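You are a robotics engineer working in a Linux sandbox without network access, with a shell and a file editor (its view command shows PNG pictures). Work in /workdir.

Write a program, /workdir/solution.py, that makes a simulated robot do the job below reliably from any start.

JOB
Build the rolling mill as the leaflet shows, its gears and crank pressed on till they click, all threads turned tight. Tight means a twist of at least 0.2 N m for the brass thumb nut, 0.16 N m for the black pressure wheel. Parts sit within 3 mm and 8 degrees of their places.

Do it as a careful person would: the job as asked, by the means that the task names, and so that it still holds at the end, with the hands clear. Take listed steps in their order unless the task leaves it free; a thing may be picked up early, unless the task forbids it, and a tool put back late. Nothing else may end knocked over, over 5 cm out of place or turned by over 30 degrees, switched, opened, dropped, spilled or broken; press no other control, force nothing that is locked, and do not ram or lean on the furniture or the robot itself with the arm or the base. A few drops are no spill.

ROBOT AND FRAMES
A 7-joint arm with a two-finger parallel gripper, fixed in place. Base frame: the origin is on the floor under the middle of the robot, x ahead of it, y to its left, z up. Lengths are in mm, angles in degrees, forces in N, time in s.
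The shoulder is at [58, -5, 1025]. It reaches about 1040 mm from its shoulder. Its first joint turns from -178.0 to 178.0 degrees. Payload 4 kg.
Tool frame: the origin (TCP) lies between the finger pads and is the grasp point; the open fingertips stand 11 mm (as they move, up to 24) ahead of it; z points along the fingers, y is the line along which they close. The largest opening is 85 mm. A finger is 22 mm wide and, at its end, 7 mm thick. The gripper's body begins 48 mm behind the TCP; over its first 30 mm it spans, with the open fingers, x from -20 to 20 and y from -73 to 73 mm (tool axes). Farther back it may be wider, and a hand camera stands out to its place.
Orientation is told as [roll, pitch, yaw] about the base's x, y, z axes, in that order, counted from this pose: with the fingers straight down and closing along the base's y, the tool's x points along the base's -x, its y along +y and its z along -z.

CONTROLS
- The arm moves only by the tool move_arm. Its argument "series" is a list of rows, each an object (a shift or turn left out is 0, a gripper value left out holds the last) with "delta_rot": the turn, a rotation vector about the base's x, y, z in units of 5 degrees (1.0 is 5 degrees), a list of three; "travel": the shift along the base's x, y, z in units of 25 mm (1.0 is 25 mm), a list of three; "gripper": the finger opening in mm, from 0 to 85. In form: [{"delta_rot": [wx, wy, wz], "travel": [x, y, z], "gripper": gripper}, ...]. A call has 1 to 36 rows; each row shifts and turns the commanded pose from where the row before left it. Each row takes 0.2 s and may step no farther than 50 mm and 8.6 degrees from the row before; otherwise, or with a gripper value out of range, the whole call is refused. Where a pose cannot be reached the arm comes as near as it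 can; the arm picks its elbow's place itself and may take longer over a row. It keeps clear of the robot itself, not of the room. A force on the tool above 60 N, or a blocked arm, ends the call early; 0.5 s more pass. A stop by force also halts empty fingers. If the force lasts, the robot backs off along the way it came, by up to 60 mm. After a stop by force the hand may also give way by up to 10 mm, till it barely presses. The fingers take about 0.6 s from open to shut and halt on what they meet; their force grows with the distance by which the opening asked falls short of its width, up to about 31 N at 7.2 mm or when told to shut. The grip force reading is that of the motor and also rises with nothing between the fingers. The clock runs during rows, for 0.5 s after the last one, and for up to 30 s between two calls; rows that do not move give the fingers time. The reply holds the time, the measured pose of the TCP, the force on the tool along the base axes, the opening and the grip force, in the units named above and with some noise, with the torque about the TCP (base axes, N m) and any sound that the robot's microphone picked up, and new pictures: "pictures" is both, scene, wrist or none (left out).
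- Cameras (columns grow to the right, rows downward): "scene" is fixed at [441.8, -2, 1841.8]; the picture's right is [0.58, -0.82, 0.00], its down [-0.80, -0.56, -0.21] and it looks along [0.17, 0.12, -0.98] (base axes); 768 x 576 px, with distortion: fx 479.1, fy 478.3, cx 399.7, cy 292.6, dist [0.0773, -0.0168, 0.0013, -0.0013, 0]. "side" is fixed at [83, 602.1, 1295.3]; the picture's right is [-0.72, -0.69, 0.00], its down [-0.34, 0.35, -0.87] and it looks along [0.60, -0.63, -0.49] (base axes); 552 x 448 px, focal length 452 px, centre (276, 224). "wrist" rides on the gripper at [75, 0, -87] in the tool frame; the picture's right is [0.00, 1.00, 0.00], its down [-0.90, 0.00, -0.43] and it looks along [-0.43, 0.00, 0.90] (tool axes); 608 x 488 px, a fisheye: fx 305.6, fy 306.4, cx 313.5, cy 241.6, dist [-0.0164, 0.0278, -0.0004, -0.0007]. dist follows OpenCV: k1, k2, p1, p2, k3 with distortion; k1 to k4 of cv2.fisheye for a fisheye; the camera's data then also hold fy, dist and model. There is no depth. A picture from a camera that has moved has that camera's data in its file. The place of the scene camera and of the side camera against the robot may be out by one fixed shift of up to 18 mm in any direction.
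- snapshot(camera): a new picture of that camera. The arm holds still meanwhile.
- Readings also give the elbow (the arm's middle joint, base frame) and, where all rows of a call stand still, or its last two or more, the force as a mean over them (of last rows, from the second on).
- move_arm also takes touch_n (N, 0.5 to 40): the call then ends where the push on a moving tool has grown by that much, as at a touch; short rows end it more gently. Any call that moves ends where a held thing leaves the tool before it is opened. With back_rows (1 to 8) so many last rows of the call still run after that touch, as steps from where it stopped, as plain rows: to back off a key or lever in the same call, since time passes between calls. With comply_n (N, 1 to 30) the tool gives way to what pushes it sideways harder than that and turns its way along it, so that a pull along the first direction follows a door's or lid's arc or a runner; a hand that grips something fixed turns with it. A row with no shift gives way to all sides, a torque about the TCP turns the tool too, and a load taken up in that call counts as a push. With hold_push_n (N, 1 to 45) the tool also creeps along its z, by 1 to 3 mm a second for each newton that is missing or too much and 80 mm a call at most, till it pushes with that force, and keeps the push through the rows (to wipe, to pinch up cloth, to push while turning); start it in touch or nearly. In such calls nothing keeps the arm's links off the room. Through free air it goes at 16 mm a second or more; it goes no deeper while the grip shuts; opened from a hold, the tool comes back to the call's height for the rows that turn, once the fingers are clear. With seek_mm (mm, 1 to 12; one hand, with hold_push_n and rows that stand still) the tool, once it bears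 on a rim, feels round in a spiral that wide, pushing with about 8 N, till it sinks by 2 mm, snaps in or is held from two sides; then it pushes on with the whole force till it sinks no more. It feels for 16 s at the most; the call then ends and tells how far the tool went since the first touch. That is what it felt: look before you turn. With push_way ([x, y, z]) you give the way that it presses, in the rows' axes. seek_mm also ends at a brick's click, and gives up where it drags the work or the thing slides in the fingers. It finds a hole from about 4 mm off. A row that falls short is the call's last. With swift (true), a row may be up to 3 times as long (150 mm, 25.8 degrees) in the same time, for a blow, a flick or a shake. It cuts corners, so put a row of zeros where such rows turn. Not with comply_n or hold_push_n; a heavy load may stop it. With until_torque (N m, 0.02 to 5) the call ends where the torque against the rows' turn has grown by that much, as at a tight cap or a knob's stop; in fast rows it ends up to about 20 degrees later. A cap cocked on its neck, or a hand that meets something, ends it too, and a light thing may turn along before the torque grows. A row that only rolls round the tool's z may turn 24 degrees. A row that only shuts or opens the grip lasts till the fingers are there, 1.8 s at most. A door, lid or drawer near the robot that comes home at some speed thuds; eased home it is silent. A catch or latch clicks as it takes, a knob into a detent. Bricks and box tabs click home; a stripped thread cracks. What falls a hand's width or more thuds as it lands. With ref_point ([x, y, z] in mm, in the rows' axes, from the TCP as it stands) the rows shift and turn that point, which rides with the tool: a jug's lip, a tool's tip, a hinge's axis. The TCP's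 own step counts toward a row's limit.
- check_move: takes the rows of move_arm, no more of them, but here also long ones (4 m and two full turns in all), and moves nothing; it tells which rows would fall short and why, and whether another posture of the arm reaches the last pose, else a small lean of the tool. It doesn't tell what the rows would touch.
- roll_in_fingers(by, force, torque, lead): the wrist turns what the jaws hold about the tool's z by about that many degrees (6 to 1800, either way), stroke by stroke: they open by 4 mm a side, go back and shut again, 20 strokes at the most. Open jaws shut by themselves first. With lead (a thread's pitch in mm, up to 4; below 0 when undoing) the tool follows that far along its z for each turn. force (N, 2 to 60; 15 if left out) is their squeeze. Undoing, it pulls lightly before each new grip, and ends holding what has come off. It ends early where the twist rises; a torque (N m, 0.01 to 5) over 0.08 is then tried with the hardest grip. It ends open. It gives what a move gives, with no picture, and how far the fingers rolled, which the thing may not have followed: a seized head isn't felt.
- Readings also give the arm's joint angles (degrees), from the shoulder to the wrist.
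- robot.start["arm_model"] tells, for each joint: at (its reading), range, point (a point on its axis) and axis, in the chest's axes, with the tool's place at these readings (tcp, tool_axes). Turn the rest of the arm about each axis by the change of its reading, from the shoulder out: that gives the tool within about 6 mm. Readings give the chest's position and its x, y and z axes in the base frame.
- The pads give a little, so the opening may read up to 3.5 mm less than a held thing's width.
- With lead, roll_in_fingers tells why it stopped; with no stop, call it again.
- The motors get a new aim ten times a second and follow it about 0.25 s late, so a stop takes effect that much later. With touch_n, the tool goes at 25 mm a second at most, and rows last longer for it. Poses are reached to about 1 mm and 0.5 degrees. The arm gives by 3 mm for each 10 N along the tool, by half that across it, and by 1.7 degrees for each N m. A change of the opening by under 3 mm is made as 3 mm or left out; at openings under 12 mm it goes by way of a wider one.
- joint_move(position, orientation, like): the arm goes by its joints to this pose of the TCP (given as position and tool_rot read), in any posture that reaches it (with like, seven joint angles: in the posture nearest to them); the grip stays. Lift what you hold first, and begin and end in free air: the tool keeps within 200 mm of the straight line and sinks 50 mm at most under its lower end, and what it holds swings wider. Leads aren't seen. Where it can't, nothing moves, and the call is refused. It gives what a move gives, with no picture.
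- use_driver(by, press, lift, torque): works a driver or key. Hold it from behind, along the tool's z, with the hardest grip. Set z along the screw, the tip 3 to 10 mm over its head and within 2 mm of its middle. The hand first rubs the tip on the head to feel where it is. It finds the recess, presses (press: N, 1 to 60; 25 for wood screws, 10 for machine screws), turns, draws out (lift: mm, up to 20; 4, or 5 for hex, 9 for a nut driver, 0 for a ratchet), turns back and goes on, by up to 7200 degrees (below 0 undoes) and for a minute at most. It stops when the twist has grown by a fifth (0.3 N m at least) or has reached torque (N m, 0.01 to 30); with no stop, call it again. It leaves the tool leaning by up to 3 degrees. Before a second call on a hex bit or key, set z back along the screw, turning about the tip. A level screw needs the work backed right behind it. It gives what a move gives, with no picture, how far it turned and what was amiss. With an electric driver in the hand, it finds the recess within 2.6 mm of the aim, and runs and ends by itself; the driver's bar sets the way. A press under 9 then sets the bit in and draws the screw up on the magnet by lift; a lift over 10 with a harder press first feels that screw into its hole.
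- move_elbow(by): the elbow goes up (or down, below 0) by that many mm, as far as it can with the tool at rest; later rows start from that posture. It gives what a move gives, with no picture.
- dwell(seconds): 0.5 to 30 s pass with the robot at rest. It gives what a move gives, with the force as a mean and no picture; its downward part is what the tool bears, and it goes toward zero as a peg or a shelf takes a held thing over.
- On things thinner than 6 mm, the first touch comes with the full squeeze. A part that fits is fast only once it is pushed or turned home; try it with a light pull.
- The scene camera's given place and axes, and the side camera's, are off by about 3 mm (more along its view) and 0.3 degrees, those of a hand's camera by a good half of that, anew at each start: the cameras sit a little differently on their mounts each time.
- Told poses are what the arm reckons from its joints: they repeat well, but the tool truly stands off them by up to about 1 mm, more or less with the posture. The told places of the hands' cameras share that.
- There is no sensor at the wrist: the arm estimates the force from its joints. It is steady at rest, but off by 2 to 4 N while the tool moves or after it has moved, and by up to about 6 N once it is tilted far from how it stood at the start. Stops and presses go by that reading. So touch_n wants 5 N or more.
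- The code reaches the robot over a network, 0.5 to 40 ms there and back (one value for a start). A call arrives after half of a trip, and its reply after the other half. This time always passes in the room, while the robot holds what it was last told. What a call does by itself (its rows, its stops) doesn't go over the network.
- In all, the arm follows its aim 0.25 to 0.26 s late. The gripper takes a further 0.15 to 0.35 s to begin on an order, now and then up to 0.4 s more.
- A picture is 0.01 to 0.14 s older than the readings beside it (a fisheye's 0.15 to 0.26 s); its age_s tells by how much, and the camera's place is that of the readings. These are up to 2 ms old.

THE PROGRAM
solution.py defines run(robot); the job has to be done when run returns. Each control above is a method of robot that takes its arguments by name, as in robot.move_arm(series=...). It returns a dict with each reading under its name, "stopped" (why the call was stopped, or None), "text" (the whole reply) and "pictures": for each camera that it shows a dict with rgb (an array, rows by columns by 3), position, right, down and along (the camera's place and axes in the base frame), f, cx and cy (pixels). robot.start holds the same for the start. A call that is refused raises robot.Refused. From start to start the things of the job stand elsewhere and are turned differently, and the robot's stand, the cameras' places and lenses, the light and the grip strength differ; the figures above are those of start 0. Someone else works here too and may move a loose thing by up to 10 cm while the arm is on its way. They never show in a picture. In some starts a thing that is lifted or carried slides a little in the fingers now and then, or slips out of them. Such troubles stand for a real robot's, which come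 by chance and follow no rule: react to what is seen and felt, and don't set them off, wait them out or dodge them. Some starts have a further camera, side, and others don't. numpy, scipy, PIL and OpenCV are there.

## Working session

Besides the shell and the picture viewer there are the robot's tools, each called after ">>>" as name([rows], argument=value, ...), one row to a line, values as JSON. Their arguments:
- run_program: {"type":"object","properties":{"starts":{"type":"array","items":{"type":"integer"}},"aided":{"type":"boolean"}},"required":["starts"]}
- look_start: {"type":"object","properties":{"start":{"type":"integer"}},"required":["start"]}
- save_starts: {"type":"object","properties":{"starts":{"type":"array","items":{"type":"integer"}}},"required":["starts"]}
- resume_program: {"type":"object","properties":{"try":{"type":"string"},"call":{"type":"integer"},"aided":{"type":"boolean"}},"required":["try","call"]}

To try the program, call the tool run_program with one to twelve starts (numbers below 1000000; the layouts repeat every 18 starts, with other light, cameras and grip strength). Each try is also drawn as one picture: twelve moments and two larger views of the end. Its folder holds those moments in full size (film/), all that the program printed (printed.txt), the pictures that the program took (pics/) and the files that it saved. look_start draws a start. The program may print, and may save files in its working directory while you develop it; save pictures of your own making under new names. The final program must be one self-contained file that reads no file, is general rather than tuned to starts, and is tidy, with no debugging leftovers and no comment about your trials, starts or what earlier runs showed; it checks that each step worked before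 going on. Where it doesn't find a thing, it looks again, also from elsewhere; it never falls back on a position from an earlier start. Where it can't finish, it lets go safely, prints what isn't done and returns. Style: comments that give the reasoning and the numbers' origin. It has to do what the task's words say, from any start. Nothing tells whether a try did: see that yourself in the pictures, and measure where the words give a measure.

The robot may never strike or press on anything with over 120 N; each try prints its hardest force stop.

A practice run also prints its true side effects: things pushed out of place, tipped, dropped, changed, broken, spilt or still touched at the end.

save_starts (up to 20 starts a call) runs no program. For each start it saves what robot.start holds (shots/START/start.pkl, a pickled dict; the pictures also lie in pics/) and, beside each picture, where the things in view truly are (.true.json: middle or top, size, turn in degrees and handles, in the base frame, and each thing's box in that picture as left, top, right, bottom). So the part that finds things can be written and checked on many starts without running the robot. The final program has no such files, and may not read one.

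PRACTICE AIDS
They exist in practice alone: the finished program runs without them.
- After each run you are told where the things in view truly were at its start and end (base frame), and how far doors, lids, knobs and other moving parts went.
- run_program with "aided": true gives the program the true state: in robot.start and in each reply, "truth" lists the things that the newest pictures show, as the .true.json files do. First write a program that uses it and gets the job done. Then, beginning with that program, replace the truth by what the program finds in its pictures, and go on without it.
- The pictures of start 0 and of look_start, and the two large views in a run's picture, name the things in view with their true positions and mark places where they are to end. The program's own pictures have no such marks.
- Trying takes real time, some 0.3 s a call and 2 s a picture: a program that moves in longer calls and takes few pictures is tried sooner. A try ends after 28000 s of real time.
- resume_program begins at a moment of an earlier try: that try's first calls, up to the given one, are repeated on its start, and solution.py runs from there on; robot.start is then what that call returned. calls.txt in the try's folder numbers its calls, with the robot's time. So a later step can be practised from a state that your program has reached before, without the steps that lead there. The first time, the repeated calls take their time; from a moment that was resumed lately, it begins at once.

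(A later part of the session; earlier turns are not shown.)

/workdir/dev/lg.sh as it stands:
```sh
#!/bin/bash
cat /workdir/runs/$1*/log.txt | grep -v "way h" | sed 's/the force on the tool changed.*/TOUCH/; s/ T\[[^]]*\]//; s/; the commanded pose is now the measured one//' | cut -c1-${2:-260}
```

```bash
cd /workdir; cat src/50_bench.py
```

```text
# ---------------------------------------------------------------- finding things

def tint(logs):
    """Brightness, red over green and green over blue from the logarithms of R, G and B."""
    return np.stack([logs[..., 1], logs[..., 0] - logs[..., 1], logs[..., 1] - logs[..., 2]], -1)


class Bench:
    """What is known of the table top, the mill and the things round it."""

    def __init__(self, mill):
        self.mill = mill
        self.things, self.stands = [], []
        self.area = Box((-330, 530), (-240, 400), 1e3)      # until the table's edges are seen
        self.leaflet = mill @ shift(0, 140, 0)
        self.wood = None

    @property
    def level(self):
        return self.mill[2, 3]

    def solids(self, *but):
        return [(FRAME, self.mill)] + [(t.shape, t.pose) for t in self.things if t not in but]

    def colours(self, view):
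        """Each pixel's colour class. Colours are taken relative to the wood nearby, which takes
        out the light's and the camera's cast; the bounds lie midway between the materials."""
        if not hasattr(view, "colours"):
            tints = tint(2 * np.log(view.image))
            if self.wood is None:
                ring = [self.mill @ turn(Z, angle) @ [radius, 0, 0, 1]
                        for angle in range(0, 360, 5) for radius in (110, 130, 150)]
                pixels = view.project(np.array(ring)[:, :3])
                self.wood = np.median(sample(tints, pixels[view.within(pixels)]), 0)
            small = tints[::4, ::4]
            wooden = view.open_pixels[::4, ::4] & (norm((small - self.wood) / [1.5, 0.08, 0.13]) < 1)
            wooden = wooden.astype(np.float32)[..., None].repeat(3, 2)
            sums, counts = (sum(w * cv2.GaussianBlur(m, (0, 0), s) for s, w in ((7, 1), (30, 0.02)))
                            for m in (wooden * small, wooden))
            view.tints = tints - cv2.resize((sums + 1e-5 * self.wood) / (counts + 1e-5), tints.shape[1::-1])
            light, red, yellow = view.tints.transpose(2, 0, 1)
            # Where yellow metal mirrors the lamp, the sensor's red is full and the tint is lost.
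            burnt = (view.rgb[..., 0] > 248) & (view.rgb[..., 2] < 0.85 * view.rgb[..., 1])
            view.colours = np.select(
                [(red < -0.33) & ~burnt, (red > 0.35) & (red > yellow),
                 (light < -0.9) & (yellow < 0.2) | (light < -0.25) & (red + yellow < -0.2),
                 (red + yellow < -0.25) & ~burnt, (yellow - 2.5 * red > 0.15) & (yellow > 0.25),
                 (red > 0.05) & (yellow > 0.1), (light > 0.28) & ((yellow > -0.1) | burnt), abs(light) < 0.4],
                range(OTHER), OTHER).astype(np.uint8)
        return view.colours

    def painted(self, view, kind):
        """The mask of the pixels that have a kind's colours; dark steel may pass for black."""
        also = {RED: BLACK, STEEL: BLACK, BLACK: STEEL, BRASS: GLARE, BRONZE: GLARE}.get(kind.colour)
        return (self.colours(view) == kind.colour) | (self.colours(view) == also)

    def unexplained(self, view, kind=None):
        """The pixels that no known thing accounts for. With a kind, only the things count that
        could be taken for it, so that it is also found on top of others."""
        solids = self.solids() if kind is None else [(FRAME if kind is PLATE else FITTINGS, self.mill)] + [
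            (t.shape, t.pose) for t in self.things if t.kind.family == kind.family]
        return view.open_pixels & ~grow(np.any([view.cover(shape, pose) for shape, pose in solids], 0), 2)

    def plain_ground(self, view):
        """The pixels that have the table or the frame behind them; floor, wall and leaflet look like steel."""
        if not hasattr(view, "ground"):
            pixels = np.indices(view.rgb.shape[:2])[::-1, 1::3, 1::3].transpose(1, 2, 0)
            table = self.on_table(view.on_level(pixels, self.level), 3) & (view.rays(pixels)[..., 2] < -0.3)
            table = cv2.resize(table.astype(np.uint8), view.rgb.shape[1::-1]) > 0
            view.ground = table | view.cover(FRAME, self.mill)
        return view.ground

    def overlap(self, view, kind, pose, free):
        """The share of its outline that has its colour, less the share of a band round it that has."""
        inside, painted = view.cover(kind.shape, pose), self.painted(view, kind)
        back = inv(self.mill)
        if FRAME.hides(apply(back @ pose, kind.shape.core[:40]), apply(back, view.eye)).mean() > 0.1:
            free = free & (self.colours(view) != GREEN)
        telling = free & self.plain_ground(view)
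        band = grow(inside, 4) & ~grow(inside, 1) & telling
        inside = ~grow(~inside, 1)
        if (inside & telling).sum() <= 0.4 * inside.sum() or not band.any():
            return None
        spilt = painted & (self.colours(view) != BLACK) if kind.colour == STEEL else painted
        share = painted[inside & telling].mean() - spilt[band].mean()
        if kind.colour == BRONZE:
            # The two bearings differ in where their notch is, so the face opposite has to look even.
            face, out = (20, 1) if kind is UPPER else (0, -1)
            if out * unit(apply(inv(pose), view.eye))[2] > 0.5:
                light = sample(view.tints, view.project(apply(pose, [[0, y, face] for y in range(-10, 11)])))
                share -= np.clip(4 * (light[:, 0].std() - 0.03), 0, 0.4)
        if kind in (LONG, SHORT):
            # What tells the rollers and their two ways round apart is where they end. That only
            # shows from the side, as their polished end faces mirror the wood.
            ray, changes = unit(apply(inv(pose), view.eye)), []
            across = np.outer(range(-8, 9, 2), unit(np.cross(X, ray)))
            for end, out in ((kind.shape.lo[0], -1), (kind.shape.hi[0], 1)):
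                points = apply(pose, [[(end + s * out * d) * X + across for d in range(5, 12)] for s in SIDES])
                if abs(ray[0]) > 0.6 or view.marked(free, points).mean((1, 2)).min() < 0.5:
                    return None
                changes.append(view.marked(spilt & free, points[0]).any(1).mean()
                               - view.marked(spilt & telling, points[1]).any(1).mean())
            share += 0.7 * min(changes) - 0.4
        return share

    def presence(self, view, thing):
        """The share of a thing that shows its colour where it should be, or None if it is hidden."""
        points = in_sight(view, thing.shape, thing.pose, thing.shape.core, self.solids(thing))
        if len(points) > 0.1 * len(thing.shape.core):
            return view.marked(self.painted(view, thing.kind), apply(thing.pose, points)).mean()

    def audit(self, view):
        """Strikes off the loose parts that a picture shows to be gone, and returns them."""
        near = [t for t in self.things if t.loose and t.kind in PARTS and self.remoteness(view, t.middle) < 330]
        shares = [self.presence(view, thing) for thing in near]
        print('   audit', [(t.kind.name, round(s, 2)) for t, s in zip(near, shares) if s is not None and s < 0.7]) #DEV
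        gone = [thing for thing, share in zip(near, shares) if share is not None and share < 0.3]
        self.things = [thing for thing in self.things if thing not in gone]
        return gone

    def blobs(self, view, free):
        """Patches of the parts' colours on the table: (colour, middle of what they show, pixels)."""
        for colour in range(GLARE):
            mask = np.isin(self.colours(view), [colour] + [GLARE] * (colour in (BRASS, BRONZE)))
            mask = (mask & free & self.plain_ground(view)).astype(np.uint8)
            mask = grow(cv2.morphologyEx(mask, cv2.MORPH_OPEN, np.ones((5, 5))), 1)
            count, labels, stats, centres = cv2.connectedComponentsWithStats(mask.astype(np.uint8))
            for k in range(1, count):
                point = view.on_level(centres[k], self.level + 15)
                area = stats[k, cv2.CC_STAT_AREA] * (norm(point - view.eye) / view.f[0]) ** 2
                # The least that a part shows is the crank handle's end, 170 square mm.
                if 130 < area < 20000 and norm(point - view.eye) < 600:
                    yield colour, point, np.nonzero(labels == k)

    def on_table(self, points, margin=0.0):
        """Which points lie over the table, short of its edges and of the leaflet."""
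        inside = self.area.distance(apply(inv(self.mill), points)) < -margin
        behind = Box(225, (-12, 1e3), 1e3).distance(apply(inv(self.leaflet), points)) < margin
        return inside & ~behind

    def map_table(self, views):
        """Finds the table's edges and the leaflet's foot from where the views show bare wood."""
        grid = np.stack(np.meshgrid(np.arange(-600.0, 800, 4), np.arange(-400.0, 700, 4), 0), -1)[:, :, 0]
        seen, wooden = np.zeros((2,) + grid.shape[:2])
        for view in views:
            points = apply(self.mill, grid)
            masks = np.dstack([self.unexplained(view), self.colours(view) == WOOD]).astype(np.float32)
            free, wood = (sample(masks, view.project(points)) > 0.5).transpose(2, 0, 1)
            free &= unit(view.eye - points)[..., 2] > 0.5
            seen, wooden = seen + free, wooden + (free & wood)
        labels, _ = ndimage.label(ndimage.binary_opening(wooden > 0.2 * seen, iterations=2))
        top = labels == np.argmax(np.bincount(labels[labels > 0]))
        lo, hi = np.percentile(grid[top], (0.2, 99.8), axis=0)
        self.area = Box((lo[0] - 2, hi[0] + 2), (lo[1] - 2, hi[1] + 2), 1e3)
        # The leaflet hides a stretch of the table that is wider than any part, 140 mm.
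        hidden = ~top & (self.area.distance(grid * [1, 0, 1]) < 0) & (grid[..., 1] > 80)
        hidden = cv2.morphologyEx(hidden.astype(np.uint8), cv2.MORPH_OPEN, np.ones((35, 35))) > 0
        columns = np.flatnonzero(hidden.any(0))
        rim = grid[hidden.argmax(0)[columns], columns]
        lines = [shift(point) @ turn(Z, yaw) for point in rim[::3] for yaw in range(-30, 31)
                 if abs(point[0]) < 150]
        foot = max(lines, key=lambda line: (abs(apply(inv(line), rim)[:, 1]) < 4).sum(),
                   default=inv(self.mill) @ self.leaflet)
        along, off, _ = apply(inv(foot), grid[~top & (self.area.distance(grid) < 0)]).T
        along = along[abs(off - 12) < 6]
        middle = max(range(-200, 200, 4), key=lambda x: (abs(along - x) < 210).sum())
        self.leaflet = self.mill @ foot @ shift(middle, 0, 0)

    def find_block(self, views):
        """The wooden block has the table's colour, but shows two dark holes 64 mm apart."""
        found = []
        for view in views:
            light = np.where(self.colours(view) >= BRONZE, view.tints[..., 0], 0).astype(np.float32)
            dark = (cv2.medianBlur(cv2.GaussianBlur(light, (0, 0), 5), 5) - cv2.GaussianBlur(light, (0, 0), 1.5))
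            peaks = (dark == cv2.dilate(dark, np.ones((9, 9)))) & (dark > 0.15) & self.unexplained(view)
            holes = [view.on_level(pixel[::-1], self.level + 15) for pixel in np.argwhere(peaks)]
            holes = [hole for hole in holes if self.on_table(hole) and norm(hole - view.eye) < 480]
            for a, b in itertools.combinations(holes, 2):
                if abs(norm(a - b) - 64) < 3:
                    pose = shift((a + b) / 2 - 15 * Z) @ turn(Z, heading(a - b))
                    found.append(fit_pose([view], BLOCK.shape, pose, [3, 3, 0, 0, 0, 3]))
        pose, score = max(found, key=lambda entry: entry[1], default=(None, 0))
        if score > 0.4:
            self.things.append(Thing(BLOCK, pose))

    def note_stands(self):
        """The wooden stands hardly show against the table, but the parts that lie in them do."""
        self.stands = [(t.kind.stand, t.pose) for t in self.things
                       if t.kind.stand and abs(t.pose[2, 3] + t.kind.stand.lo[2] - self.level) < 2]

    def loose(self, kind):
        return [thing for thing in self.things if thing.kind is kind and thing.loose]

    def missing(self):
        return [kind for kind in PARTS if sum(t.kind is kind for t in self.things) < kind.count]

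    def take_stock(self, views):
        """Names the parts that plainly lie as they were laid out. The second round is for the
        kinds whose patch first went to a like one."""
        for _ in range(2):
            options = [(kind, kind.rests[0]) for kind in self.missing()]
            if not options:
                break
            free = {view: self.unexplained(view) for view in views}
            patches = [(view, *blob) for view in views for blob in self.blobs(view, free[view])]
            new, tried = [], []
            for view, colour, point, pixels in sorted(patches, key=lambda p: self.remoteness(p[0], p[2])):
                if free[view][pixels].mean() < 0.45 or sum(c == colour and norm(p - point) < 25 for c, p in tried) > 1:
                    continue
                tried.append((colour, point))
                near = sorted((v for v in views if v is not view and self.remoteness(v, point) < 520),
                              key=lambda v: self.remoteness(v, point))
                score, thing = best(match for kind, rest in options if kind.colour == colour
                                    for match in self.resting([view] + near[:1], free, kind, rest, point))
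                if score > 1.35:
                    new.append((score, thing))
                    free = {v: mask & ~grow(v.cover(thing.shape, thing.pose), 2) for v, mask in free.items()}
            for score, thing in sorted(new, key=lambda entry: -entry[0]):
                if thing.kind in self.missing():
                    self.things.append(thing)
                    print('   found', thing.kind.name, apply(inv(self.mill), thing.middle), round(score, 2)) #DEV

    def remoteness(self, view, point):
        """A point's distance from the camera, with more added the less is seen of its surroundings."""
        if not hasattr(view, "clear"):
            view.clear = view.open_pixels & ~view.cover(FRAME, self.mill)
        ring = [point + 30 * turn(Z, angle)[:3, 0] for angle in range(0, 360, 45)]
        return norm(point - view.eye) + 400 * (1 - view.marked(view.clear, ring).mean())

    def match(self, views, free, kind, pose, spread):
        """(score, thing) for a part fitted to the views from a first guess of its pose.

        The score adds the shares of matching edges and colour: about 1.6 for the right part,
        and 1.3 for a toothed one seen so near that its teeth show.
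        """
        pose, edges = fit_pose(views, kind.shape, pose, spread, self.solids())
        shares = [self.overlap(view, kind, pose, free[view]) for view in views]
        score = edges + np.mean([share for share in shares if share is not None] or [0])
        return score * self.possible(kind.shape, pose), Thing(kind, pose)

    def possible(self, shape, pose):
        """Whether a thing can lie like that: over the table, neither sunk into anything nor in mid-air."""
        points = apply(pose, shape.points)
        height = points[:, 2].min() - self.level
        return bool(self.on_table(points, -12).mean() > 0.9 and min(height, gap(shape, pose, FRAME, self.mill)) > -4
                    and (height < 20 or any(gap(shape, pose, *solid) < 5 for solid in self.solids())))

    def resting(self, views, free, kind, rest, point):
        """The matches for a part that lies in a rest on the table, where the first view shows a point."""
        view = views[0]
        # Of the crank, the patch is its red handle; of a roller, its body.
        seen = kind.shape.hulls[2 if kind in (CRANK, WHEEL) else 0].mean(0)
        middle = view.on_level(view.project(point), self.level + apply(rest, seen)[2])
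        poses = [shift(middle) @ turn(Z, yaw) @ shift(-apply(rest, seen)) @ rest
                 for yaw in kind.yaws(rest, 15 if kind.shape.radius < 40 else 6)]
        possible = grow(self.painted(view, kind), int(7 * view.f[0] / norm(middle - view.eye))) | ~free[view]
        poses = [p for p in poses if view.marked(possible, apply(p, kind.shape.points[::5])).mean() > 0.7]
        poses = search(view, kind.shape, poses, 6 + 0.35 * kind.shape.radius, free[view])[:2 + (kind in (LONG, SHORT))]
        poses += [pose @ turn(Z, 180) for pose in poses if kind in (LONG, SHORT)]
        return [self.match(views, free, kind, pose, [5, 5, 0, 0, 0, 8]) for pose in poses]

    def votes(self, views, kind, points):
        """For each point, the views that show a kind's colour there, less those that see through it."""
        rows, votes = np.c_[points, np.arange(len(points))], np.zeros(len(points))
        around = Shape([Box(*zip(points.min(0) - 1, points.max(0) + 1))], step=50)
        for view in views:
            painted = self.painted(view, kind)
            votes += view.marked(painted & self.unexplained(view, kind) & self.plain_ground(view), points)
            bare = in_sight(view, around, np.eye(4), rows[~view.marked(painted, points)], self.solids())
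            votes[bare[:, 3].astype(int)] -= 1
        taken = np.any([shape.distance(apply(inv(pose), points)) < -1 for shape, pose in self.solids()], 0)
        return np.where(taken | (points[:, 2] < self.level - 1) | ~self.on_table(points, -30), -len(views), votes)

    def leads(self, views):
        """(kind, point) for the patches in the views that may be missing parts, at any height."""
        for kind, view in itertools.product(self.missing(), views):
            for colour, point, _ in self.blobs(view, self.unexplained(view, kind)):
                if colour == kind.colour:
                    ray = np.array([view.on_level(view.project(point), self.level + z) for z in range(4, 160, 4)])
                    votes = self.votes(views, kind, ray)
                    if votes.max() > 0:
                        yield kind, ray[votes == votes.max()][:8].mean(0)

    def lying_anyhow(self, views, free, kind, point):
        """The matches for a part near a point that may lean on something or lie on top of it.
        Random poses are jostled till they keep within its outline in each view and fill it."""
        shape, rng = kind.shape, np.random.default_rng(0)
        step = (shape.radius + 20) / 25
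        grid = point + step * (np.indices((51, 51, 51)).reshape(3, -1).T - 25)
        votes = self.votes(views, kind, grid).reshape(51, 51, 51)
        labels, _ = ndimage.label(votes == votes.max())
        sizes = np.bincount(labels.ravel(), np.exp(-(norm(grid - point) / 15) ** 2))
        body = grid[labels.ravel() == 1 + np.argmax(sizes[1:])]
        votes = ndimage.gaussian_filter(ndimage.maximum_filter(votes, 3), 0.7)
        normals = []
        for view in views:
            rays = unit(body - view.eye)
            for angle in range(0, 360, 30):
                out = (lean_to(rays.mean(0)) @ turn(Z, angle))[:3, 0]
                grazing = rays[np.argmax(rays @ out)]
                normals.append(unit(out - (out @ grazing) * grazing))
        normals = np.array(normals)
        outline = (normals @ body.T).max(1)
        points = rng.permutation(shape.points)[:200] - shape.middle
        turns = Rotation.random(1000, random_state=0).as_matrix()
        places, worth = np.tile(body.mean(0), (1000, 1)), np.full(1000, -np.inf)
        for size in np.geomspace(0.2, 0.02, 90):
            new_turns = Rotation.from_rotvec(rng.normal(0, size, places.shape)).as_matrix() @ turns
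            new_places = places + rng.normal(0, 0.4 * size * shape.radius, places.shape)
            moved = new_turns @ points.T + new_places[..., None]
            cells = (moved.swapaxes(0, 1) - point[:, None, None]) / step + 25
            new = (ndimage.map_coordinates(votes, cells, order=1, mode="nearest").mean(1)
                   - 0.5 * np.clip((outline - (normals @ moved).max(2)) / step, 0, 4).mean(1))
            up = new > worth
            turns[up], places[up], worth[up] = new_turns[up], new_places[up], new[up]
            keep = np.argsort(-worth)[:max(120, len(worth) * 24 // 25)]
            turns, places, worth = turns[keep], places[keep], worth[keep]
        poses = []
        for axes, place in zip(turns, places):
            pose = shift(place - axes @ shape.middle)
            pose[:3, :3] = axes
            if len(poses) < 10 and all(kind.turned(pose, other) > 15 for other in poses):
                poses.append(pose)
        spread = [5, 5, 5, 10, 10, 10]
        poses = [fit_pose(views, shape, pose, spread, self.solids(), (6, 4))[0] for pose in poses]
        return [self.match(views, free, kind, pose, spread) for pose in poses]

    def make_out(self, views, kind, point):
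        """The best match for a part in close views of a point; a plain rest is given the benefit."""
        free = {view: self.unexplained(view, kind) for view in views}
        score, thing = best(self.lying_anyhow(views, free, kind, point))
        found = [(score - 0.1, thing)]
        for rest in kind.rests:
            found += self.resting(views, free, kind, rest, point)
            # Also the rest that is nearest to the free pose.
            pose = min(thing.pose @ twins(kind), key=lambda p: angle_between(p[2, :3], rest[2, :3]))
            pose = nudge(pose @ shift(kind.shape.middle), np.r_[0, 0, 0, turn_between(lean_to(-(pose @ inv(rest))[:3, 2]), AS_IS)])
            pose[2, 3] = self.level + apply(rest, kind.shape.middle)[2]
            found.append(self.match(views, free, kind, pose @ shift(-kind.shape.middle), [5, 5, 0, 0, 0, 8]))
        print('   make_out', kind.name, [(round(float(s), 2), round(angle_between(Z, t.pose[:3, 2])), round(t.middle[2] - self.level)) for s, t in found[:1] + sorted(found[1:], key=lambda e: -e[0])[:4]]) #DEV
        return best(found)
```

```bash
cd /workdir; cat dev/dv.py; cat dev/ck.py; cat dev/log.py; cat dev/build.sh; cat dev/drop.py; cat dev/x2.py
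```

```text
import pickle,glob
from sol import *
from PIL import Image, ImageDraw
from scipy.spatial import cKDTree
np.set_printoptions(precision=2, suppress=True, linewidth=170)
CAMT=np.eye(4);CAMT[:3,:3]=np.array([[0,1,0],unit([-.9031,0,-.4296]),unit([-.4296,0,.9031])]).T;CAMT[:3,3]=[75,0,-87]
def sheet(ims,cols,name='a',labels=None):
    h=max(i.shape[0] for i in ims);w=max(i.shape[1] for i in ims)
    W=Image.new('RGB',(w*cols,h*((len(ims)+cols-1)//cols)));D=ImageDraw.Draw(W)
    for k,i in enumerate(ims):
        W.paste(Image.fromarray(i),(w*(k%cols),h*(k//cols)))
        if labels: D.text((w*(k%cols)+3,h*(k//cols)+3),str(labels[k]),fill=(255,255,0),font_size=16,stroke_width=1,stroke_fill=(0,0,0))
    W.save(f'/workdir/pics/{name}.png')
def oldviews(d):
    out={}
    for k,p in pickle.load(open(f'/workdir/runs/{d}/views.pkl','rb')).items():
        v=View(p)
        if v.fisheye: v.tool=v.told@inv(CAMT); v.opening=p['tool'][2] if 'tool' in p else 85.
        out[k]=v
    return out
def zoom(v,tgt,size,n=500,items=(),hand=True):
    d=np.asarray(tgt,float)-v.eye; L=norm(d); d/=L
    r=np.cross(d,Z)
    if norm(r)<0.2: r=-v.pose[:3,0]; r=r-d*(r@d)
    r=unit(r); dn=np.cross(d,r); g=(np.arange(n)-(n-1)/2)*size/n
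    m=v.project(tgt+g[None,:,None]*r+g[:,None,None]*dn).astype(np.float32)
    im=cv2.remap(v.rgb,m,None,cv2.INTER_CUBIC)
    im=(255*np.clip(im*(235/np.percentile(im,99.5))/255,0,1)**0.7).astype(np.uint8)
    for k,(sh,po) in enumerate(items):
        q=apply(po,visible_edges(v,sh,po,[o for j,o in enumerate(items) if j!=k])[:,:3])-v.eye
        for p in np.c_[q@r,q@dn]/(q@d)[:,None]*L*n/size+(n-1)/2:
            cv2.circle(im,tuple(int(round(c*16)) for c in p),14,[(255,0,0),(0,0,255),(255,0,255),(0,255,255)][k%4],-1,cv2.LINE_AA,4)
    return im
def fit_dims(views,build,dims,poses,spread,fixed=(),mount=None,iters=(3,2,1.5,1.5),hand=True,others=()):
    """views: list of (view, instance index). fits dims + poses (+ camera mount)"""
    dims=dict(dims);names=[k for k in dims if k not in fixed];free=np.flatnonzero(spread);poses=list(poses)
    N=len(names)+len(free)*len(poses)+(6 if mount is not None else 0)
    for reach in iters:
        sh=build(**dims);per=[build(**{**dims,k:dims[k]+.02}) for k in names];J=[];r=[];w=[]
        for v,i in views:
            if mount is not None: v.pose=v.told@nudge(np.eye(4),mount)
            po=poses[i];rows=visible_edges(v,sh,po,others);L=inv(v.pose)@po
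            if len(rows)<8: continue
            px,nn=edge_pixels(v,rows,L);m,ww=nearest_edges(v,px,nn,reach);j=np.zeros((len(m),N));eye=apply(inv(po),v.eye)
            for k,s in enumerate(per):
                R2=np.vstack([s.edges]+[e for q in s.solids for e in q.outline(eye,s.step)])
                idx=cKDTree(R2*[1,1,1,5,5,5]).query(rows*[1,1,1,5,5,5])[1];d=R2[idx,:3]-rows[:,:3];d-=rows[:,3:]*(d*rows[:,3:]).sum(1)[:,None]
                d[norm(d)>.07]=0
                j[:,k]=((v.lens(apply(L,rows[:,:3]+d))-px)*nn).sum(1)/.02
            for k,f in enumerate(free):
                j[:,len(names)+i*len(free)+k]=((v.lens(apply(inv(v.pose)@nudge(po,np.eye(6)[f]*.01),rows[:,:3]))-px)*nn).sum(1)/.01
            if mount is not None:
                for f in range(6): j[:,N-6+f]=((v.lens(apply(inv(v.told@nudge(np.eye(4),mount+np.eye(6)[f]*.01))@po,rows[:,:3]))-px)*nn).sum(1)/.01
            J.append(j);r.append(m);w.append(ww)
        J=np.vstack(J);r=np.hstack(r);w=np.hstack(w);s=np.zeros(N)
        for _ in range(6):
            W=w/(1+((r-J@s)/(.35*reach))**2);H=J.T@(W[:,None]*J)+np.eye(N)*.5;s=np.linalg.solve(H,J.T@(W*r))
        for k,nm in enumerate(names): dims[nm]+=s[k]
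        for i in range(len(poses)):
            x=np.zeros(6);x[free]=s[len(names)+i*len(free):][:len(free)];poses[i]=nudge(poses[i],x)
        if mount is not None: mount=mount+s[-6:]
    sd=np.sqrt(np.diag(inv(H)))
    print(', '.join(f'{k}={dims[k]:.2f}'+(f'(±{sd[i]:.1f})' if sd[i]>.15 else '') for i,k in enumerate(names)),'| score %.2f'%np.mean(w*(np.abs(r-J@s)<1)),'rms %.2f'%np.sqrt(np.average((r-J@s)**2,weights=W)))
    for p in poses: print('  pose',p[:3,3],'yaw %.2f'%heading(p[:3,0]),p[:3,2])
    if mount is not None: print('  mount',mount)
    return dims,poses,mount
def rundir(r,s=None): return sorted(glob.glob(f'/workdir/runs/{r:03d}_start{"*" if s is None else s}')+glob.glob(f'/workdir/runs/{r:03d}_start{"*" if s is None else s}_*'))[0]
def view(d,n,mount=None):
    import os
    p,tool,op=pickle.load(open(f'{d}/v/{n}.pkl','rb'));p['rgb']=cv2.imdecode(p['rgb'],1);v=View(p,tool,op);v.n=n
    if mount is None and os.path.exists(f'{d}/mount.npy'): mount=np.load(f'{d}/mount.npy')
    if mount is not None and v.fisheye: v.pose=v.told@mount if '/01[01]_'.replace('[01]',d.split('/0')[-1][1]) in d and d.split('/0')[-1][:2] in ('10','11') else v.tool@mount
    return v
def defaults(f):
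    import inspect
    return {k:float(p.default) for k,p in inspect.signature(f).parameters.items()}
def sdir(s): return rundir(10 if s<6 else 11,s)
def ortho(B,vs,sc=1.25,lab=True):
    g=np.stack(np.meshgrid(np.arange(-400,600,sc),np.arange(380,-280,-sc),8),-1)[:,:,0];P=apply(B.mill,g);out=np.zeros(g.shape,np.uint8);best=np.full(g.shape[:2],1e9)
    for v in vs:
        px=v.project(P).astype(np.float32);ok=cv2.remap((v.open_pixels&~v.cover(FRAME,B.mill)).astype(np.uint8),px,None,0)>0
        d=np.where(ok,norm(P-v.eye),1e9);m=d<best;best[m]=d[m];out[m]=cv2.remap(v.rgb,px,None,1)[m]
    f=lambda p:((apply(inv(B.mill),p)[...,:2]-[-400,380])*[1,-1]/sc).astype(int)
    for t in B.things:
        for q in f(apply(t.pose,t.shape.points[::3])): cv2.circle(out,tuple(q.tolist()),0,(0,255,255))
        cv2.putText(out,t.kind.name[:5],tuple((f(t.middle)+[-15,-16]).tolist()),0,.38,(255,255,255),1,16)
    lo,hi=B.area.lo,B.area.hi;cv2.polylines(out,[f(apply(B.mill,[[lo[0],lo[1],0],[hi[0],lo[1],0],[hi[0],hi[1],0],[lo[0],hi[1],0]]))],1,(255,0,0));cv2.polylines(out,[f(apply(B.leaflet,[[-210,0,0],[210,0,0]]))],0,(255,0,0),2)
    return out
KINDS={k.name:k for k in PARTS+(BLOCK,TRAY)}
def layout(s):
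    m,lo,hi,lf,th=pickle.load(open(f'/workdir/dev/layout{s}.pkl','rb'));B=Bench(m);B.area.lo,B.area.hi,B.leaflet=lo,hi,lf;B.things=[Thing(KINDS[n],p) for n,p in th];return B
def sviews(s): d=sdir(s);return [view(d,n) for n in range(3,len(glob.glob(d+'/v/*'))+1)]
class FakeRobot:
    def __init__(s,n=0): s.start=pickle.load(open(f'/workdir/shots/{n}/start.pkl','rb'))
def ckbench(d,n):
    c=pickle.load(open(f'{d}/ck{n}.pkl','rb'));B=Bench(c['mill']);B.area.lo,B.area.hi,B.leaflet,B.wood=c['lo'],c['hi'],c['leaflet'],c['wood']
    B.stands=[(POCKET if k else CRADLE,p) for k,p in c['stands']]
    for name,pose,loose in c['things']: B.things.append(Thing(KINDS[name],pose));B.things[-1].loose=loose
    return B
PAL=np.array([[0,160,0],[255,0,0],[0,0,0],[150,200,255],[255,255,0],[255,130,0],[255,255,255],[120,100,80],[160,0,160]],np.uint8)
import re
def examines(d):
    """(kind, views, point, bench) for each EXAMINE in a log"""
    out=[];ck=None;L=open(d+'/log.txt').read().split('\n')
    first=int([l for l in L if l.startswith('== ck')][0].split()[2])
    for l in L:
        if l.startswith('== ck'): ck=int(l.split()[2])
        m=re.match(r'EXAMINE (.*?) (\[.*?\]) (\[.*?\]) ',l)
        if m:
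            B=ckbench(d,ck or first);k=KINDS[m[1]];p=np.array(eval(m[3]))
            B.things=[t for t in B.things if not(t.kind is k and norm(t.middle-p)<25)]
            out.append((k,eval(m[2]),p,B))
    return out
_TN = {'lower bearing': 'bronze', 'upper bearing': 'bronze', 'spacer': 'spacer', 'long roller': 'long', 'short roller': 'short', 'steel table': 'feed', 'top plate': 'bridge', 'thumb nut': 'nut', 'pressure wheel': 'pressure', 'centre gear': 'silver', 'crank': 'crank'}
def hands(d):
    H={h['n']:h for h in (pickle.load(open(f,'rb')) for f in glob.glob(d+'/h*.pkl'))}
    for n in sorted(H):
        h=H[n]
        if h['tag']=='grip': continue
        k=KINDS[h['kind']];a,b=view(d,h['first']),view(d,n);I=H[h['first']]['in_hand'];e=[]
        for hh,v in ((H[h['first']],a),(h,b)):
            m=apply(v.tool@I,k.shape.middle);T=[t for t in hh['truth'] if _TN.get(k.name,k.name) in t['name'] and norm(m-t['centre'])<20]
            e.append((inv(v.tool)[:3,:3]@(T[0]['centre']-m),wrap(T[0]['tilt']-angle_between(Z,(v.tool@I)[:3,2]),180)) if T else None)
        yield k,a,b,I,e
def lastck(d): return max(int(re.findall(r'ck(\d+)',f)[-1]) for f in glob.glob(d+'/ck*.pkl'))
def firstck(d): return min(int(re.findall(r'ck(\d+)',f)[-1]) for f in glob.glob(d+'/ck*.pkl'))

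# ======== dev checkpoints ========
def save_ck(b, name):
    B = b.bench; n = b.robot.n + b.robot.n0
    pickle.dump(dict(mount=b.arm.mount, mill=B.mill, lo=B.area.lo, hi=B.area.hi, leaflet=B.leaflet, wood=B.wood, stands=[(s is POCKET, p) for s, p in B.stands],
        things=[(t.kind.name, t.pose, t.loose) for t in B.things], aim=b.arm.aim, last_seen=b.last_seen), open(f'ck{n}.pkl', 'wb'))
    np.save('mount.npy', b.arm.mount); log(f'== ck {n} {name} real {time.time()-b.robot.t0:.0f}s cpu {time.process_time():.0f}s')
def load_ck(b, d, n):
    import glob
    c = pickle.load(open(glob.glob(f'/workdir/runs/{d:03d}_*/ck{n}.pkl')[0] if isinstance(d, int) else f'/workdir/runs/{d}/ck{n}.pkl', 'rb')); K = {k.name: k for k in PARTS + (BLOCK, TRAY)}
    b.arm.mount = c['mount']; B = b.bench = Bench(c['mill']); b.planner = Planner(b.arm, B); b.robot.n0 = n
    B.area.lo, B.area.hi, B.leaflet, B.wood = c['lo'], c['hi'], c['leaflet'], c['wood']
    B.stands = [(POCKET if k else CRADLE, p) for k, p in c['stands']]
    for name, pose, loose in c['things']:
        B.things.append(Thing(K[name], pose)); B.things[-1].loose = loose
    b.last_seen = c.get('last_seen'); np.save('mount.npy', b.arm.mount); b.arm.aim = c['aim']
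Logged.n0 = 0
_TN = {'lower bearing': 'bronze', 'upper bearing': 'bronze', 'spacer': 'spacer', 'long roller': 'long', 'short roller': 'short', 'steel table': 'feed', 'top plate': 'bridge', 'thumb nut': 'nut', 'pressure wheel': 'pressure', 'centre gear': 'silver', 'crank': 'crank'}
def tr(b, thing, held=0):
    T = [t for t in b.arm.reply.get('truth') or [] if _TN.get(thing.kind.name, thing.kind.name) in t['name']]
    if not T: return
    pose = b.arm.pose @ b.in_hand if held else thing.pose; m = apply(pose, thing.shape.middle)
    t = min(T, key=lambda t: norm(m - t['centre'])); d = t['centre'] - m
    if norm(d) < 40: log('   TRUE-est', 'tool' if held else 'mill', inv(b.arm.pose if held else b.bench.mill)[:3, :3] @ d, 'yaw', round(wrap(t['yaw'] - heading(pose[:3, 0]), 90)), 'tilt', t['tilt'], 'est tilt', round(angle_between(Z, pose[:3, 2])))
RESUME = None
def run(robot):
    robot = Logged(robot); b = Builder(robot)
    try:
        if RESUME: load_ck(b, *RESUME)
        else: b.get_bearings(); save_ck(b, "start"); b.make_room()
        for kind, seat in STEPS:
            if not any(t.kind is kind and not t.loose and norm((b.bench.mill @ seat - t.pose)[:3, 3]) < 10 for t in b.bench.things): b.mount(kind, seat)
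        for step in b.unseated(): log('TROUBLE unseated'); b.mount(*step)
        b.withdraw(); save_ck(b, 'end'); log('ALL DONE')
    except Exception as e:
        log('FAILED', traceback.format_exc()); builtins.print('FAILED', repr(e))
def dump_hand(b, view, tag):
    T = [t for t in b.arm.reply.get('truth') or []]
    pickle.dump(dict(n=view.n, tag=tag, kind=b.held.kind.name, in_hand=b.in_hand, truth=T, first=b.first_sight.n), open(f'h{view.n}.pkl', 'wb'))
    log('hand', tag, view.n); tr(b, b.held, 1)

# ======== dev logging ========
import pickle, time, sys, builtins, traceback, os
np.set_printoptions(precision=2, suppress=True, linewidth=170)
cv2.setNumThreads(1)
_LOG = open('log.txt', 'w', buffering=1)
def log(*a): builtins.print(*a, file=_LOG)
print = log
_STD = ('t','position','tool_rot','wrist_force','torque','opening','gripper_force','joint angles','elbow','chest position','chest axes',"joints allow a turn about the tool's z of",'mean force')
class Logged:
    def __init__(s, r): s.r = r; s.start = r.start; s.Refused = r.Refused; s.n = 0; s.t0 = time.time()
    def __getattr__(s, name):
        f = getattr(s.r, name)
        def g(**k):
            r = f(**k); s.n += 1
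            a = {x: (len(y) if x == 'series' else np.round(y, 2).tolist() if not isinstance(y, (str,bool)) else y) for x, y in k.items()}
            if 'series' in k and 'gripper' in k['series'][0]: a['g'] = round(k['series'][0]['gripper'], 1)
            a = ' '.join(f'{x}={y}' for x, y in a.items()).replace('series=', 'n').replace('pictures=wrist','pic')
            if 'position' in r:
                ex = ' | '.join(l for l in r['text'].split('\n') if l.split(':')[0] not in _STD)
                log(f"  #{s.n+s.n0} t{r['t']:.0f} {name[:4]} {a} p{r['position']} F{np.round(r.get('mean force', r['wrist_force']),1).tolist()} T{r['torque']} o{r['opening']} g{r['gripper_force']} j{np.round(r['joint angles']).astype(int)[2:].tolist()}".replace(', ', ' '), ex)
            elif name != 'snapshot': log(f'  #{s.n} {name}', r['text'][:300])
            return r
        return g
os.makedirs('v', exist_ok=True)
_VN = [0]
_vinit = View.__init__
def _vi(self, picture, tool=None, opening=None):
    _vinit(self, picture, tool, opening); _VN[0] += 1; self.n = _VN[0]
    p = dict(picture); p['rgb'] = cv2.imencode('.png', self.rgb)[1]
    pickle.dump((p, tool, opening), open(f'v/{self.n}.pkl', 'wb')); log(f'  view {self.n}')
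View.__init__ = _vi
#!/bin/bash
# build.sh [extra files]: src -> dev/sol.py ; solution.py = src + extras
cd /workdir; cat src/*.py > dev/sol.py; cat src/*.py > solution.py
for f in "$@"; do cat dev/$f >> solution.py; done

# ======== dev: let parts go over the mill, to practise the recovery ========
_aim = Builder.aim_at
_st = {}
def aim_at(self, target):
    arm, bench, thing = self.arm, self.bench, self.held
    rng = _st.setdefault('rng', np.random.default_rng(int(abs(self.robot.start['pictures']['scene']['position'][0]) * 100)))
    key = (thing.kind.name, tuple(target[:2, 3].round(-1)))
    if key not in _st:
        _st[key] = 1
        if rng.random() < P_DROP.get(thing.kind, 0):
            back = APPROACH[thing.kind]
            hov = bench.mill @ shift(hover(back)) @ target @ inv(self.in_hand)
            way = [arm.aim] + self.way_to(hov); fine = []
            far = 75; row = rng.uniform(0, 14)
            for k, (a, b) in enumerate(zip(way, way[1:])):
                fine += [(k, between(a, b, f)) for f in np.linspace(0, 1, 6)[1:]]
            k, p = next((k, p) for k, p in fine if norm((p @ self.in_hand - bench.mill)[:2, 3]) < far or k > row or norm((p - hov)[:2, 3]) < 12)
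            arm.go(*way[1:k + 1], p, pace=CARRY)
            log('DROP', thing.kind.name, apply(inv(bench.mill) @ arm.pose @ self.in_hand, thing.shape.middle))
            arm.go(grip=self.width + 14, rest=3); arm.go(shift(0, 0, 25) @ arm.aim); arm.go(grip=0, rest=4)
            self.lose(thing, arm.place); self.held = None
            raise _Dropped()
    return _aim(self, target)
class _Dropped(Exception): pass
_bi = Builder.build_in
def build_in(self, *a):
    try: return _bi(self, *a)
    except _Dropped: raise Trouble('dropped on purpose')
Builder.aim_at, Builder.build_in = aim_at, build_in
def make_fast(self, thing, seat): thing.loose = False; thing.examined or self.check(thing)
Builder.make_fast = make_fast
P_DROP = {LOWER: .25, UPPER: .25, SPACER: .25, NUT: .25, WHEEL: .25, TEE: .7, CRANK: .9, BRASS_GEAR: .4, BLACK_GEAR: .4, TABLE: .15, PLATE: .2, LONG: .15, SHORT: .15}

_put = Builder.put_in
def put_in(self, target):
    _put(self, target)
    if self.held.kind is TEE:
        self.arm.move(rest=15, hold_push_n=30, push_way=[0, 0, -1]); log('TEE PRESSED', self.arm.sounds)
Builder.put_in = put_in
```

```bash
cd /workdir; dev/lg.sh 026_start95 200 | grep -n "DROP\|TROUBLE\|EXAMINE\|ROUTE\|make_out" | cut -c1-220 | tail -42 | head -20; dev/lg.sh 026_start101 230 | grep -A45 "DROP crank" | cut -c1-230
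```

```text
324:TROUBLE dropped on purpose
339:   make_out upper bearing [(1.49, 89, 8), (1.55, 90, 8), (1.54, 90, 8), (1.38, 90, 8), (0.96, 0, 10)]
340:EXAMINE upper bearing [59, 60, 61] [817.9395571195389, 175.74559502611538, 757.6832192447007] 1.55 [168.93  75.82   7.5 ]
342:ROUTE upper bearing 0.5 False w 20.74742419823943 [-20.32   5.28  10.1 ] [ 0.97 -0.26 -0.01] gripcost 0.54 ROUGH
373:   make_out upper bearing [(1.43, 86, 8), (1.48, 90, 8), (1.47, 90, 8), (1.27, 90, 8), (0.9, 180, 10)]
374:EXAMINE upper bearing [66, 67, 68] [597.1425856720055, 560.9813919209909, 757.6832192447007] 1.48 [-264.97  190.2     7.5 ]
376:ROUTE upper bearing 0.6 False w 21.407032531022764 [-20.32   5.02  10.18] [ 0.97 -0.26 -0.01] gripcost 0.56 ROUGH
407:   make_out upper bearing [(1.41, 89, 8), (1.46, 90, 8), (1.45, 90, 8), (1.19, 90, 8), (0.88, 180, 10)]
408:EXAMINE upper bearing [73, 74, 75] [596.5127740721305, 561.9678340698422, 757.6832192447007] 1.46 [-265.98  190.      7.5 ]
410:ROUTE upper bearing 0.5 False w 20.002153577666434 [-20.36   4.95  10.  ] [ 0.97 -0.26 -0.  ] gripcost 0.52 ROUGH
425:TROUBLE a move ended early: stopped in row 1: the held thing left the tool
440:   make_out upper bearing [(1.38, 88, 9), (1.42, 90, 8), (1.4, 90, 8), (1.19, 90, 8), (0.95, 0, 10)]
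441:EXAMINE upper bearing [80, 81, 82] [592.2200827030505, 554.455736538829, 757.6832192447007] 1.42 [-264.19  181.1     7.5 ]
443:ROUTE upper bearing 0.5 False w 20.597265985075012 [-20.32   5.14  10.08] [ 0.97 -0.26 -0.01] gripcost 0.54 ROUGH
474:   make_out upper bearing [(1.39, 90, 9), (1.42, 90, 8), (1.42, 90, 8), (1.18, 90, 8), (0.98, 0, 10)]
475:EXAMINE upper bearing [87, 88, 89] [597.0422101025321, 562.5260487403972, 757.6832192447007] 1.42 [-265.95  190.54    7.5 ]
477:ROUTE upper bearing 0.5 False w 20.193209976301944 [-20.36   5.53  10.02] [ 0.97 -0.26 -0.  ] gripcost 0.52 ROUGH
508:   make_out upper bearing [(1.42, 88, 8), (1.48, 90, 8), (1.48, 90, 8), (1.2, 90, 8), (0.97, 0, 10)]
509:EXAMINE upper bearing [94, 95, 96] [596.9842722258255, 563.4337311997593, 757.6832192447007] 1.48 [-266.33  191.41    7.5 ]
511:ROUTE upper bearing 0.5 False w 20.199937692015055 [-20.36   4.87  10.03] [ 0.97 -0.26 -0.  ] gripcost 0.52 ROUGH
DROP crank [236.65 -64.12  90.97]
  #380 t993 move n4 g=33.5 p[741.0 78.5 849.0] F[1.5 0.3 1.1] o33.6 g0.1 j[28 40 -22 80 -66] 
  #381 t994 move n1 p[741.6 78.1 873.8] F[-0.2 0.0 0.7] o33.6 g0.0 j[28 37 -22 83 -66] 
  #382 t996 move n5 g=0.0 p[741.7 78.1 873.8] F[-0.2 -0.3 1.3] o0.0 g32.8 j[28 37 -22 83 -66] 
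TROUBLE dropped on purpose
  #383 t997 move n3 p[741.6 78.8 914.5] F[-0.1 1.1 1.3] o0.0 g32.2 j[28 31 -21 89 -68] 
== ck 383 crank real 1455s cpu 118s
  #384 t1001 move n17 pic g=85.0 p[626.8 114.3 954.1] F[1.1 0.4 1.3] o85.1 g0.0 j[13 72 -9 67 6] 
  view 143
   audit []
  #385 t1003 move n8 pic g=85.0 p[724.5 25.5 954.7] F[-0.6 -2.7 1.5] o85.1 g0.0 j[15 45 -12 80 6] 
  view 144
   audit []
  #386 t1006 move n8 pic g=85.0 p[748.8 20.8 813.2] F[0.0 -0.5 0.8] o85.1 g0.1 j[12 38 -12 76 12] 
  view 145
  #387 t1008 move n9 pic g=85.0 p[654.8 93.2 830.9] F[0.5 -0.2 0.9] o85.1 g0.0 j[15 85 -16 41 12] 
  view 146
  #388 t1011 move n8 pic g=85.0 p[744.7 107.4 833.5] F[-0.0 -1.3 1.6] o85.1 g0.0 j[13 35 -12 80 4] 
  view 147
   make_out crank [(1.32, 87, 9), (1.39, 90, 9), (1.38, 90, 9), (0.9, 90, 9), (0.73, 90, 9)]
EXAMINE crank [145, 146, 147] [748.7685852808372, 108.68071399247803, 753.6832192447006] 1.39 [229.48 -13.99   8.92]
ROUTE crank 22.3 False w 15.6 [39.   18.96 26.  ] [-0. -1. -0.] gripcost 0.27 
  #389 t1018 move n15 pic g=31.6 p[751.0 26.1 841.6] F[-0.2 -0.7 0.8] o31.7 g0.1 j[0 42 1 74 77] 
  view 148
seen 148 [-0.1   0.06  0.  ] [0.11] 0.8 0.9727272727272728
   audit []
  #390 t1020 move n6 g=31.6 p[749.4 109.2 790.9] F[0.9 -0.2 1.4] o31.7 g0.0 j[0 42 1 69 70] 
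  #391 t1022 move n3 touch_n=7 p[749.0 109.2 766.4] F[1.3 1.0 3.3] o31.7 g0.0 j[0 43 1 67 70] 
  #392 t1024 move n4 pic g=0.0 p[749.0 109.2 766.4] F[1.1 1.1 3.3] o15.7 g39.8 j[0 43 1 67 70] 
  view 149
hand grip 149
  #393 t1025 move n3 p[748.4 109.1 796.6] F[2.6 0.0 1.9] o15.7 g40.0 j[0 42 1 70 70] 
  #394 t1031 move n30 p[378.1 293.2 821.4] F[0.8 -1.5 2.5] o0.0 g32.1 j[9 108 -3 39 9] stopped in row 26: the held thing left the tool
TROUBLE a move ended early: stopped in row 26: the held thing left the tool
  #395 t1032 move n3 p[377.9 293.0 861.2] F[1.9 -1.0 2.1] o0.0 g32.3 j[9 105 -2 45 9] heard: thud
== ck 395 crank real 1502s cpu 122s
  #396 t1034 move n9 pic g=85.0 p[298.9 301.3 955.0] F[1.2 0.3 2.1] o84.8 g0.0 j[7 110 -2 52 2] 
  view 150
   audit []
  #397 t1036 move n7 pic g=85.0 p[383.4 217.2 953.8] F[-0.4 0.1 2.6] o84.8 g0.0 j[14 110 -4 52 5] 
  view 151
   audit []
  #398 t1038 move n6 pic g=85.0 p[341.3 259.4 954.4] F[1.2 -1.4 3.2] o84.8 g0.1 j[9 111 -2 52 3] 
  view 152
   audit []
  #399 t1040 move n6 pic g=85.0 p[393.9 311.6 954.5] F[-1.1 -0.4 1.6] o84.8 g0.1 j[12 98 -6 56 6] 
```

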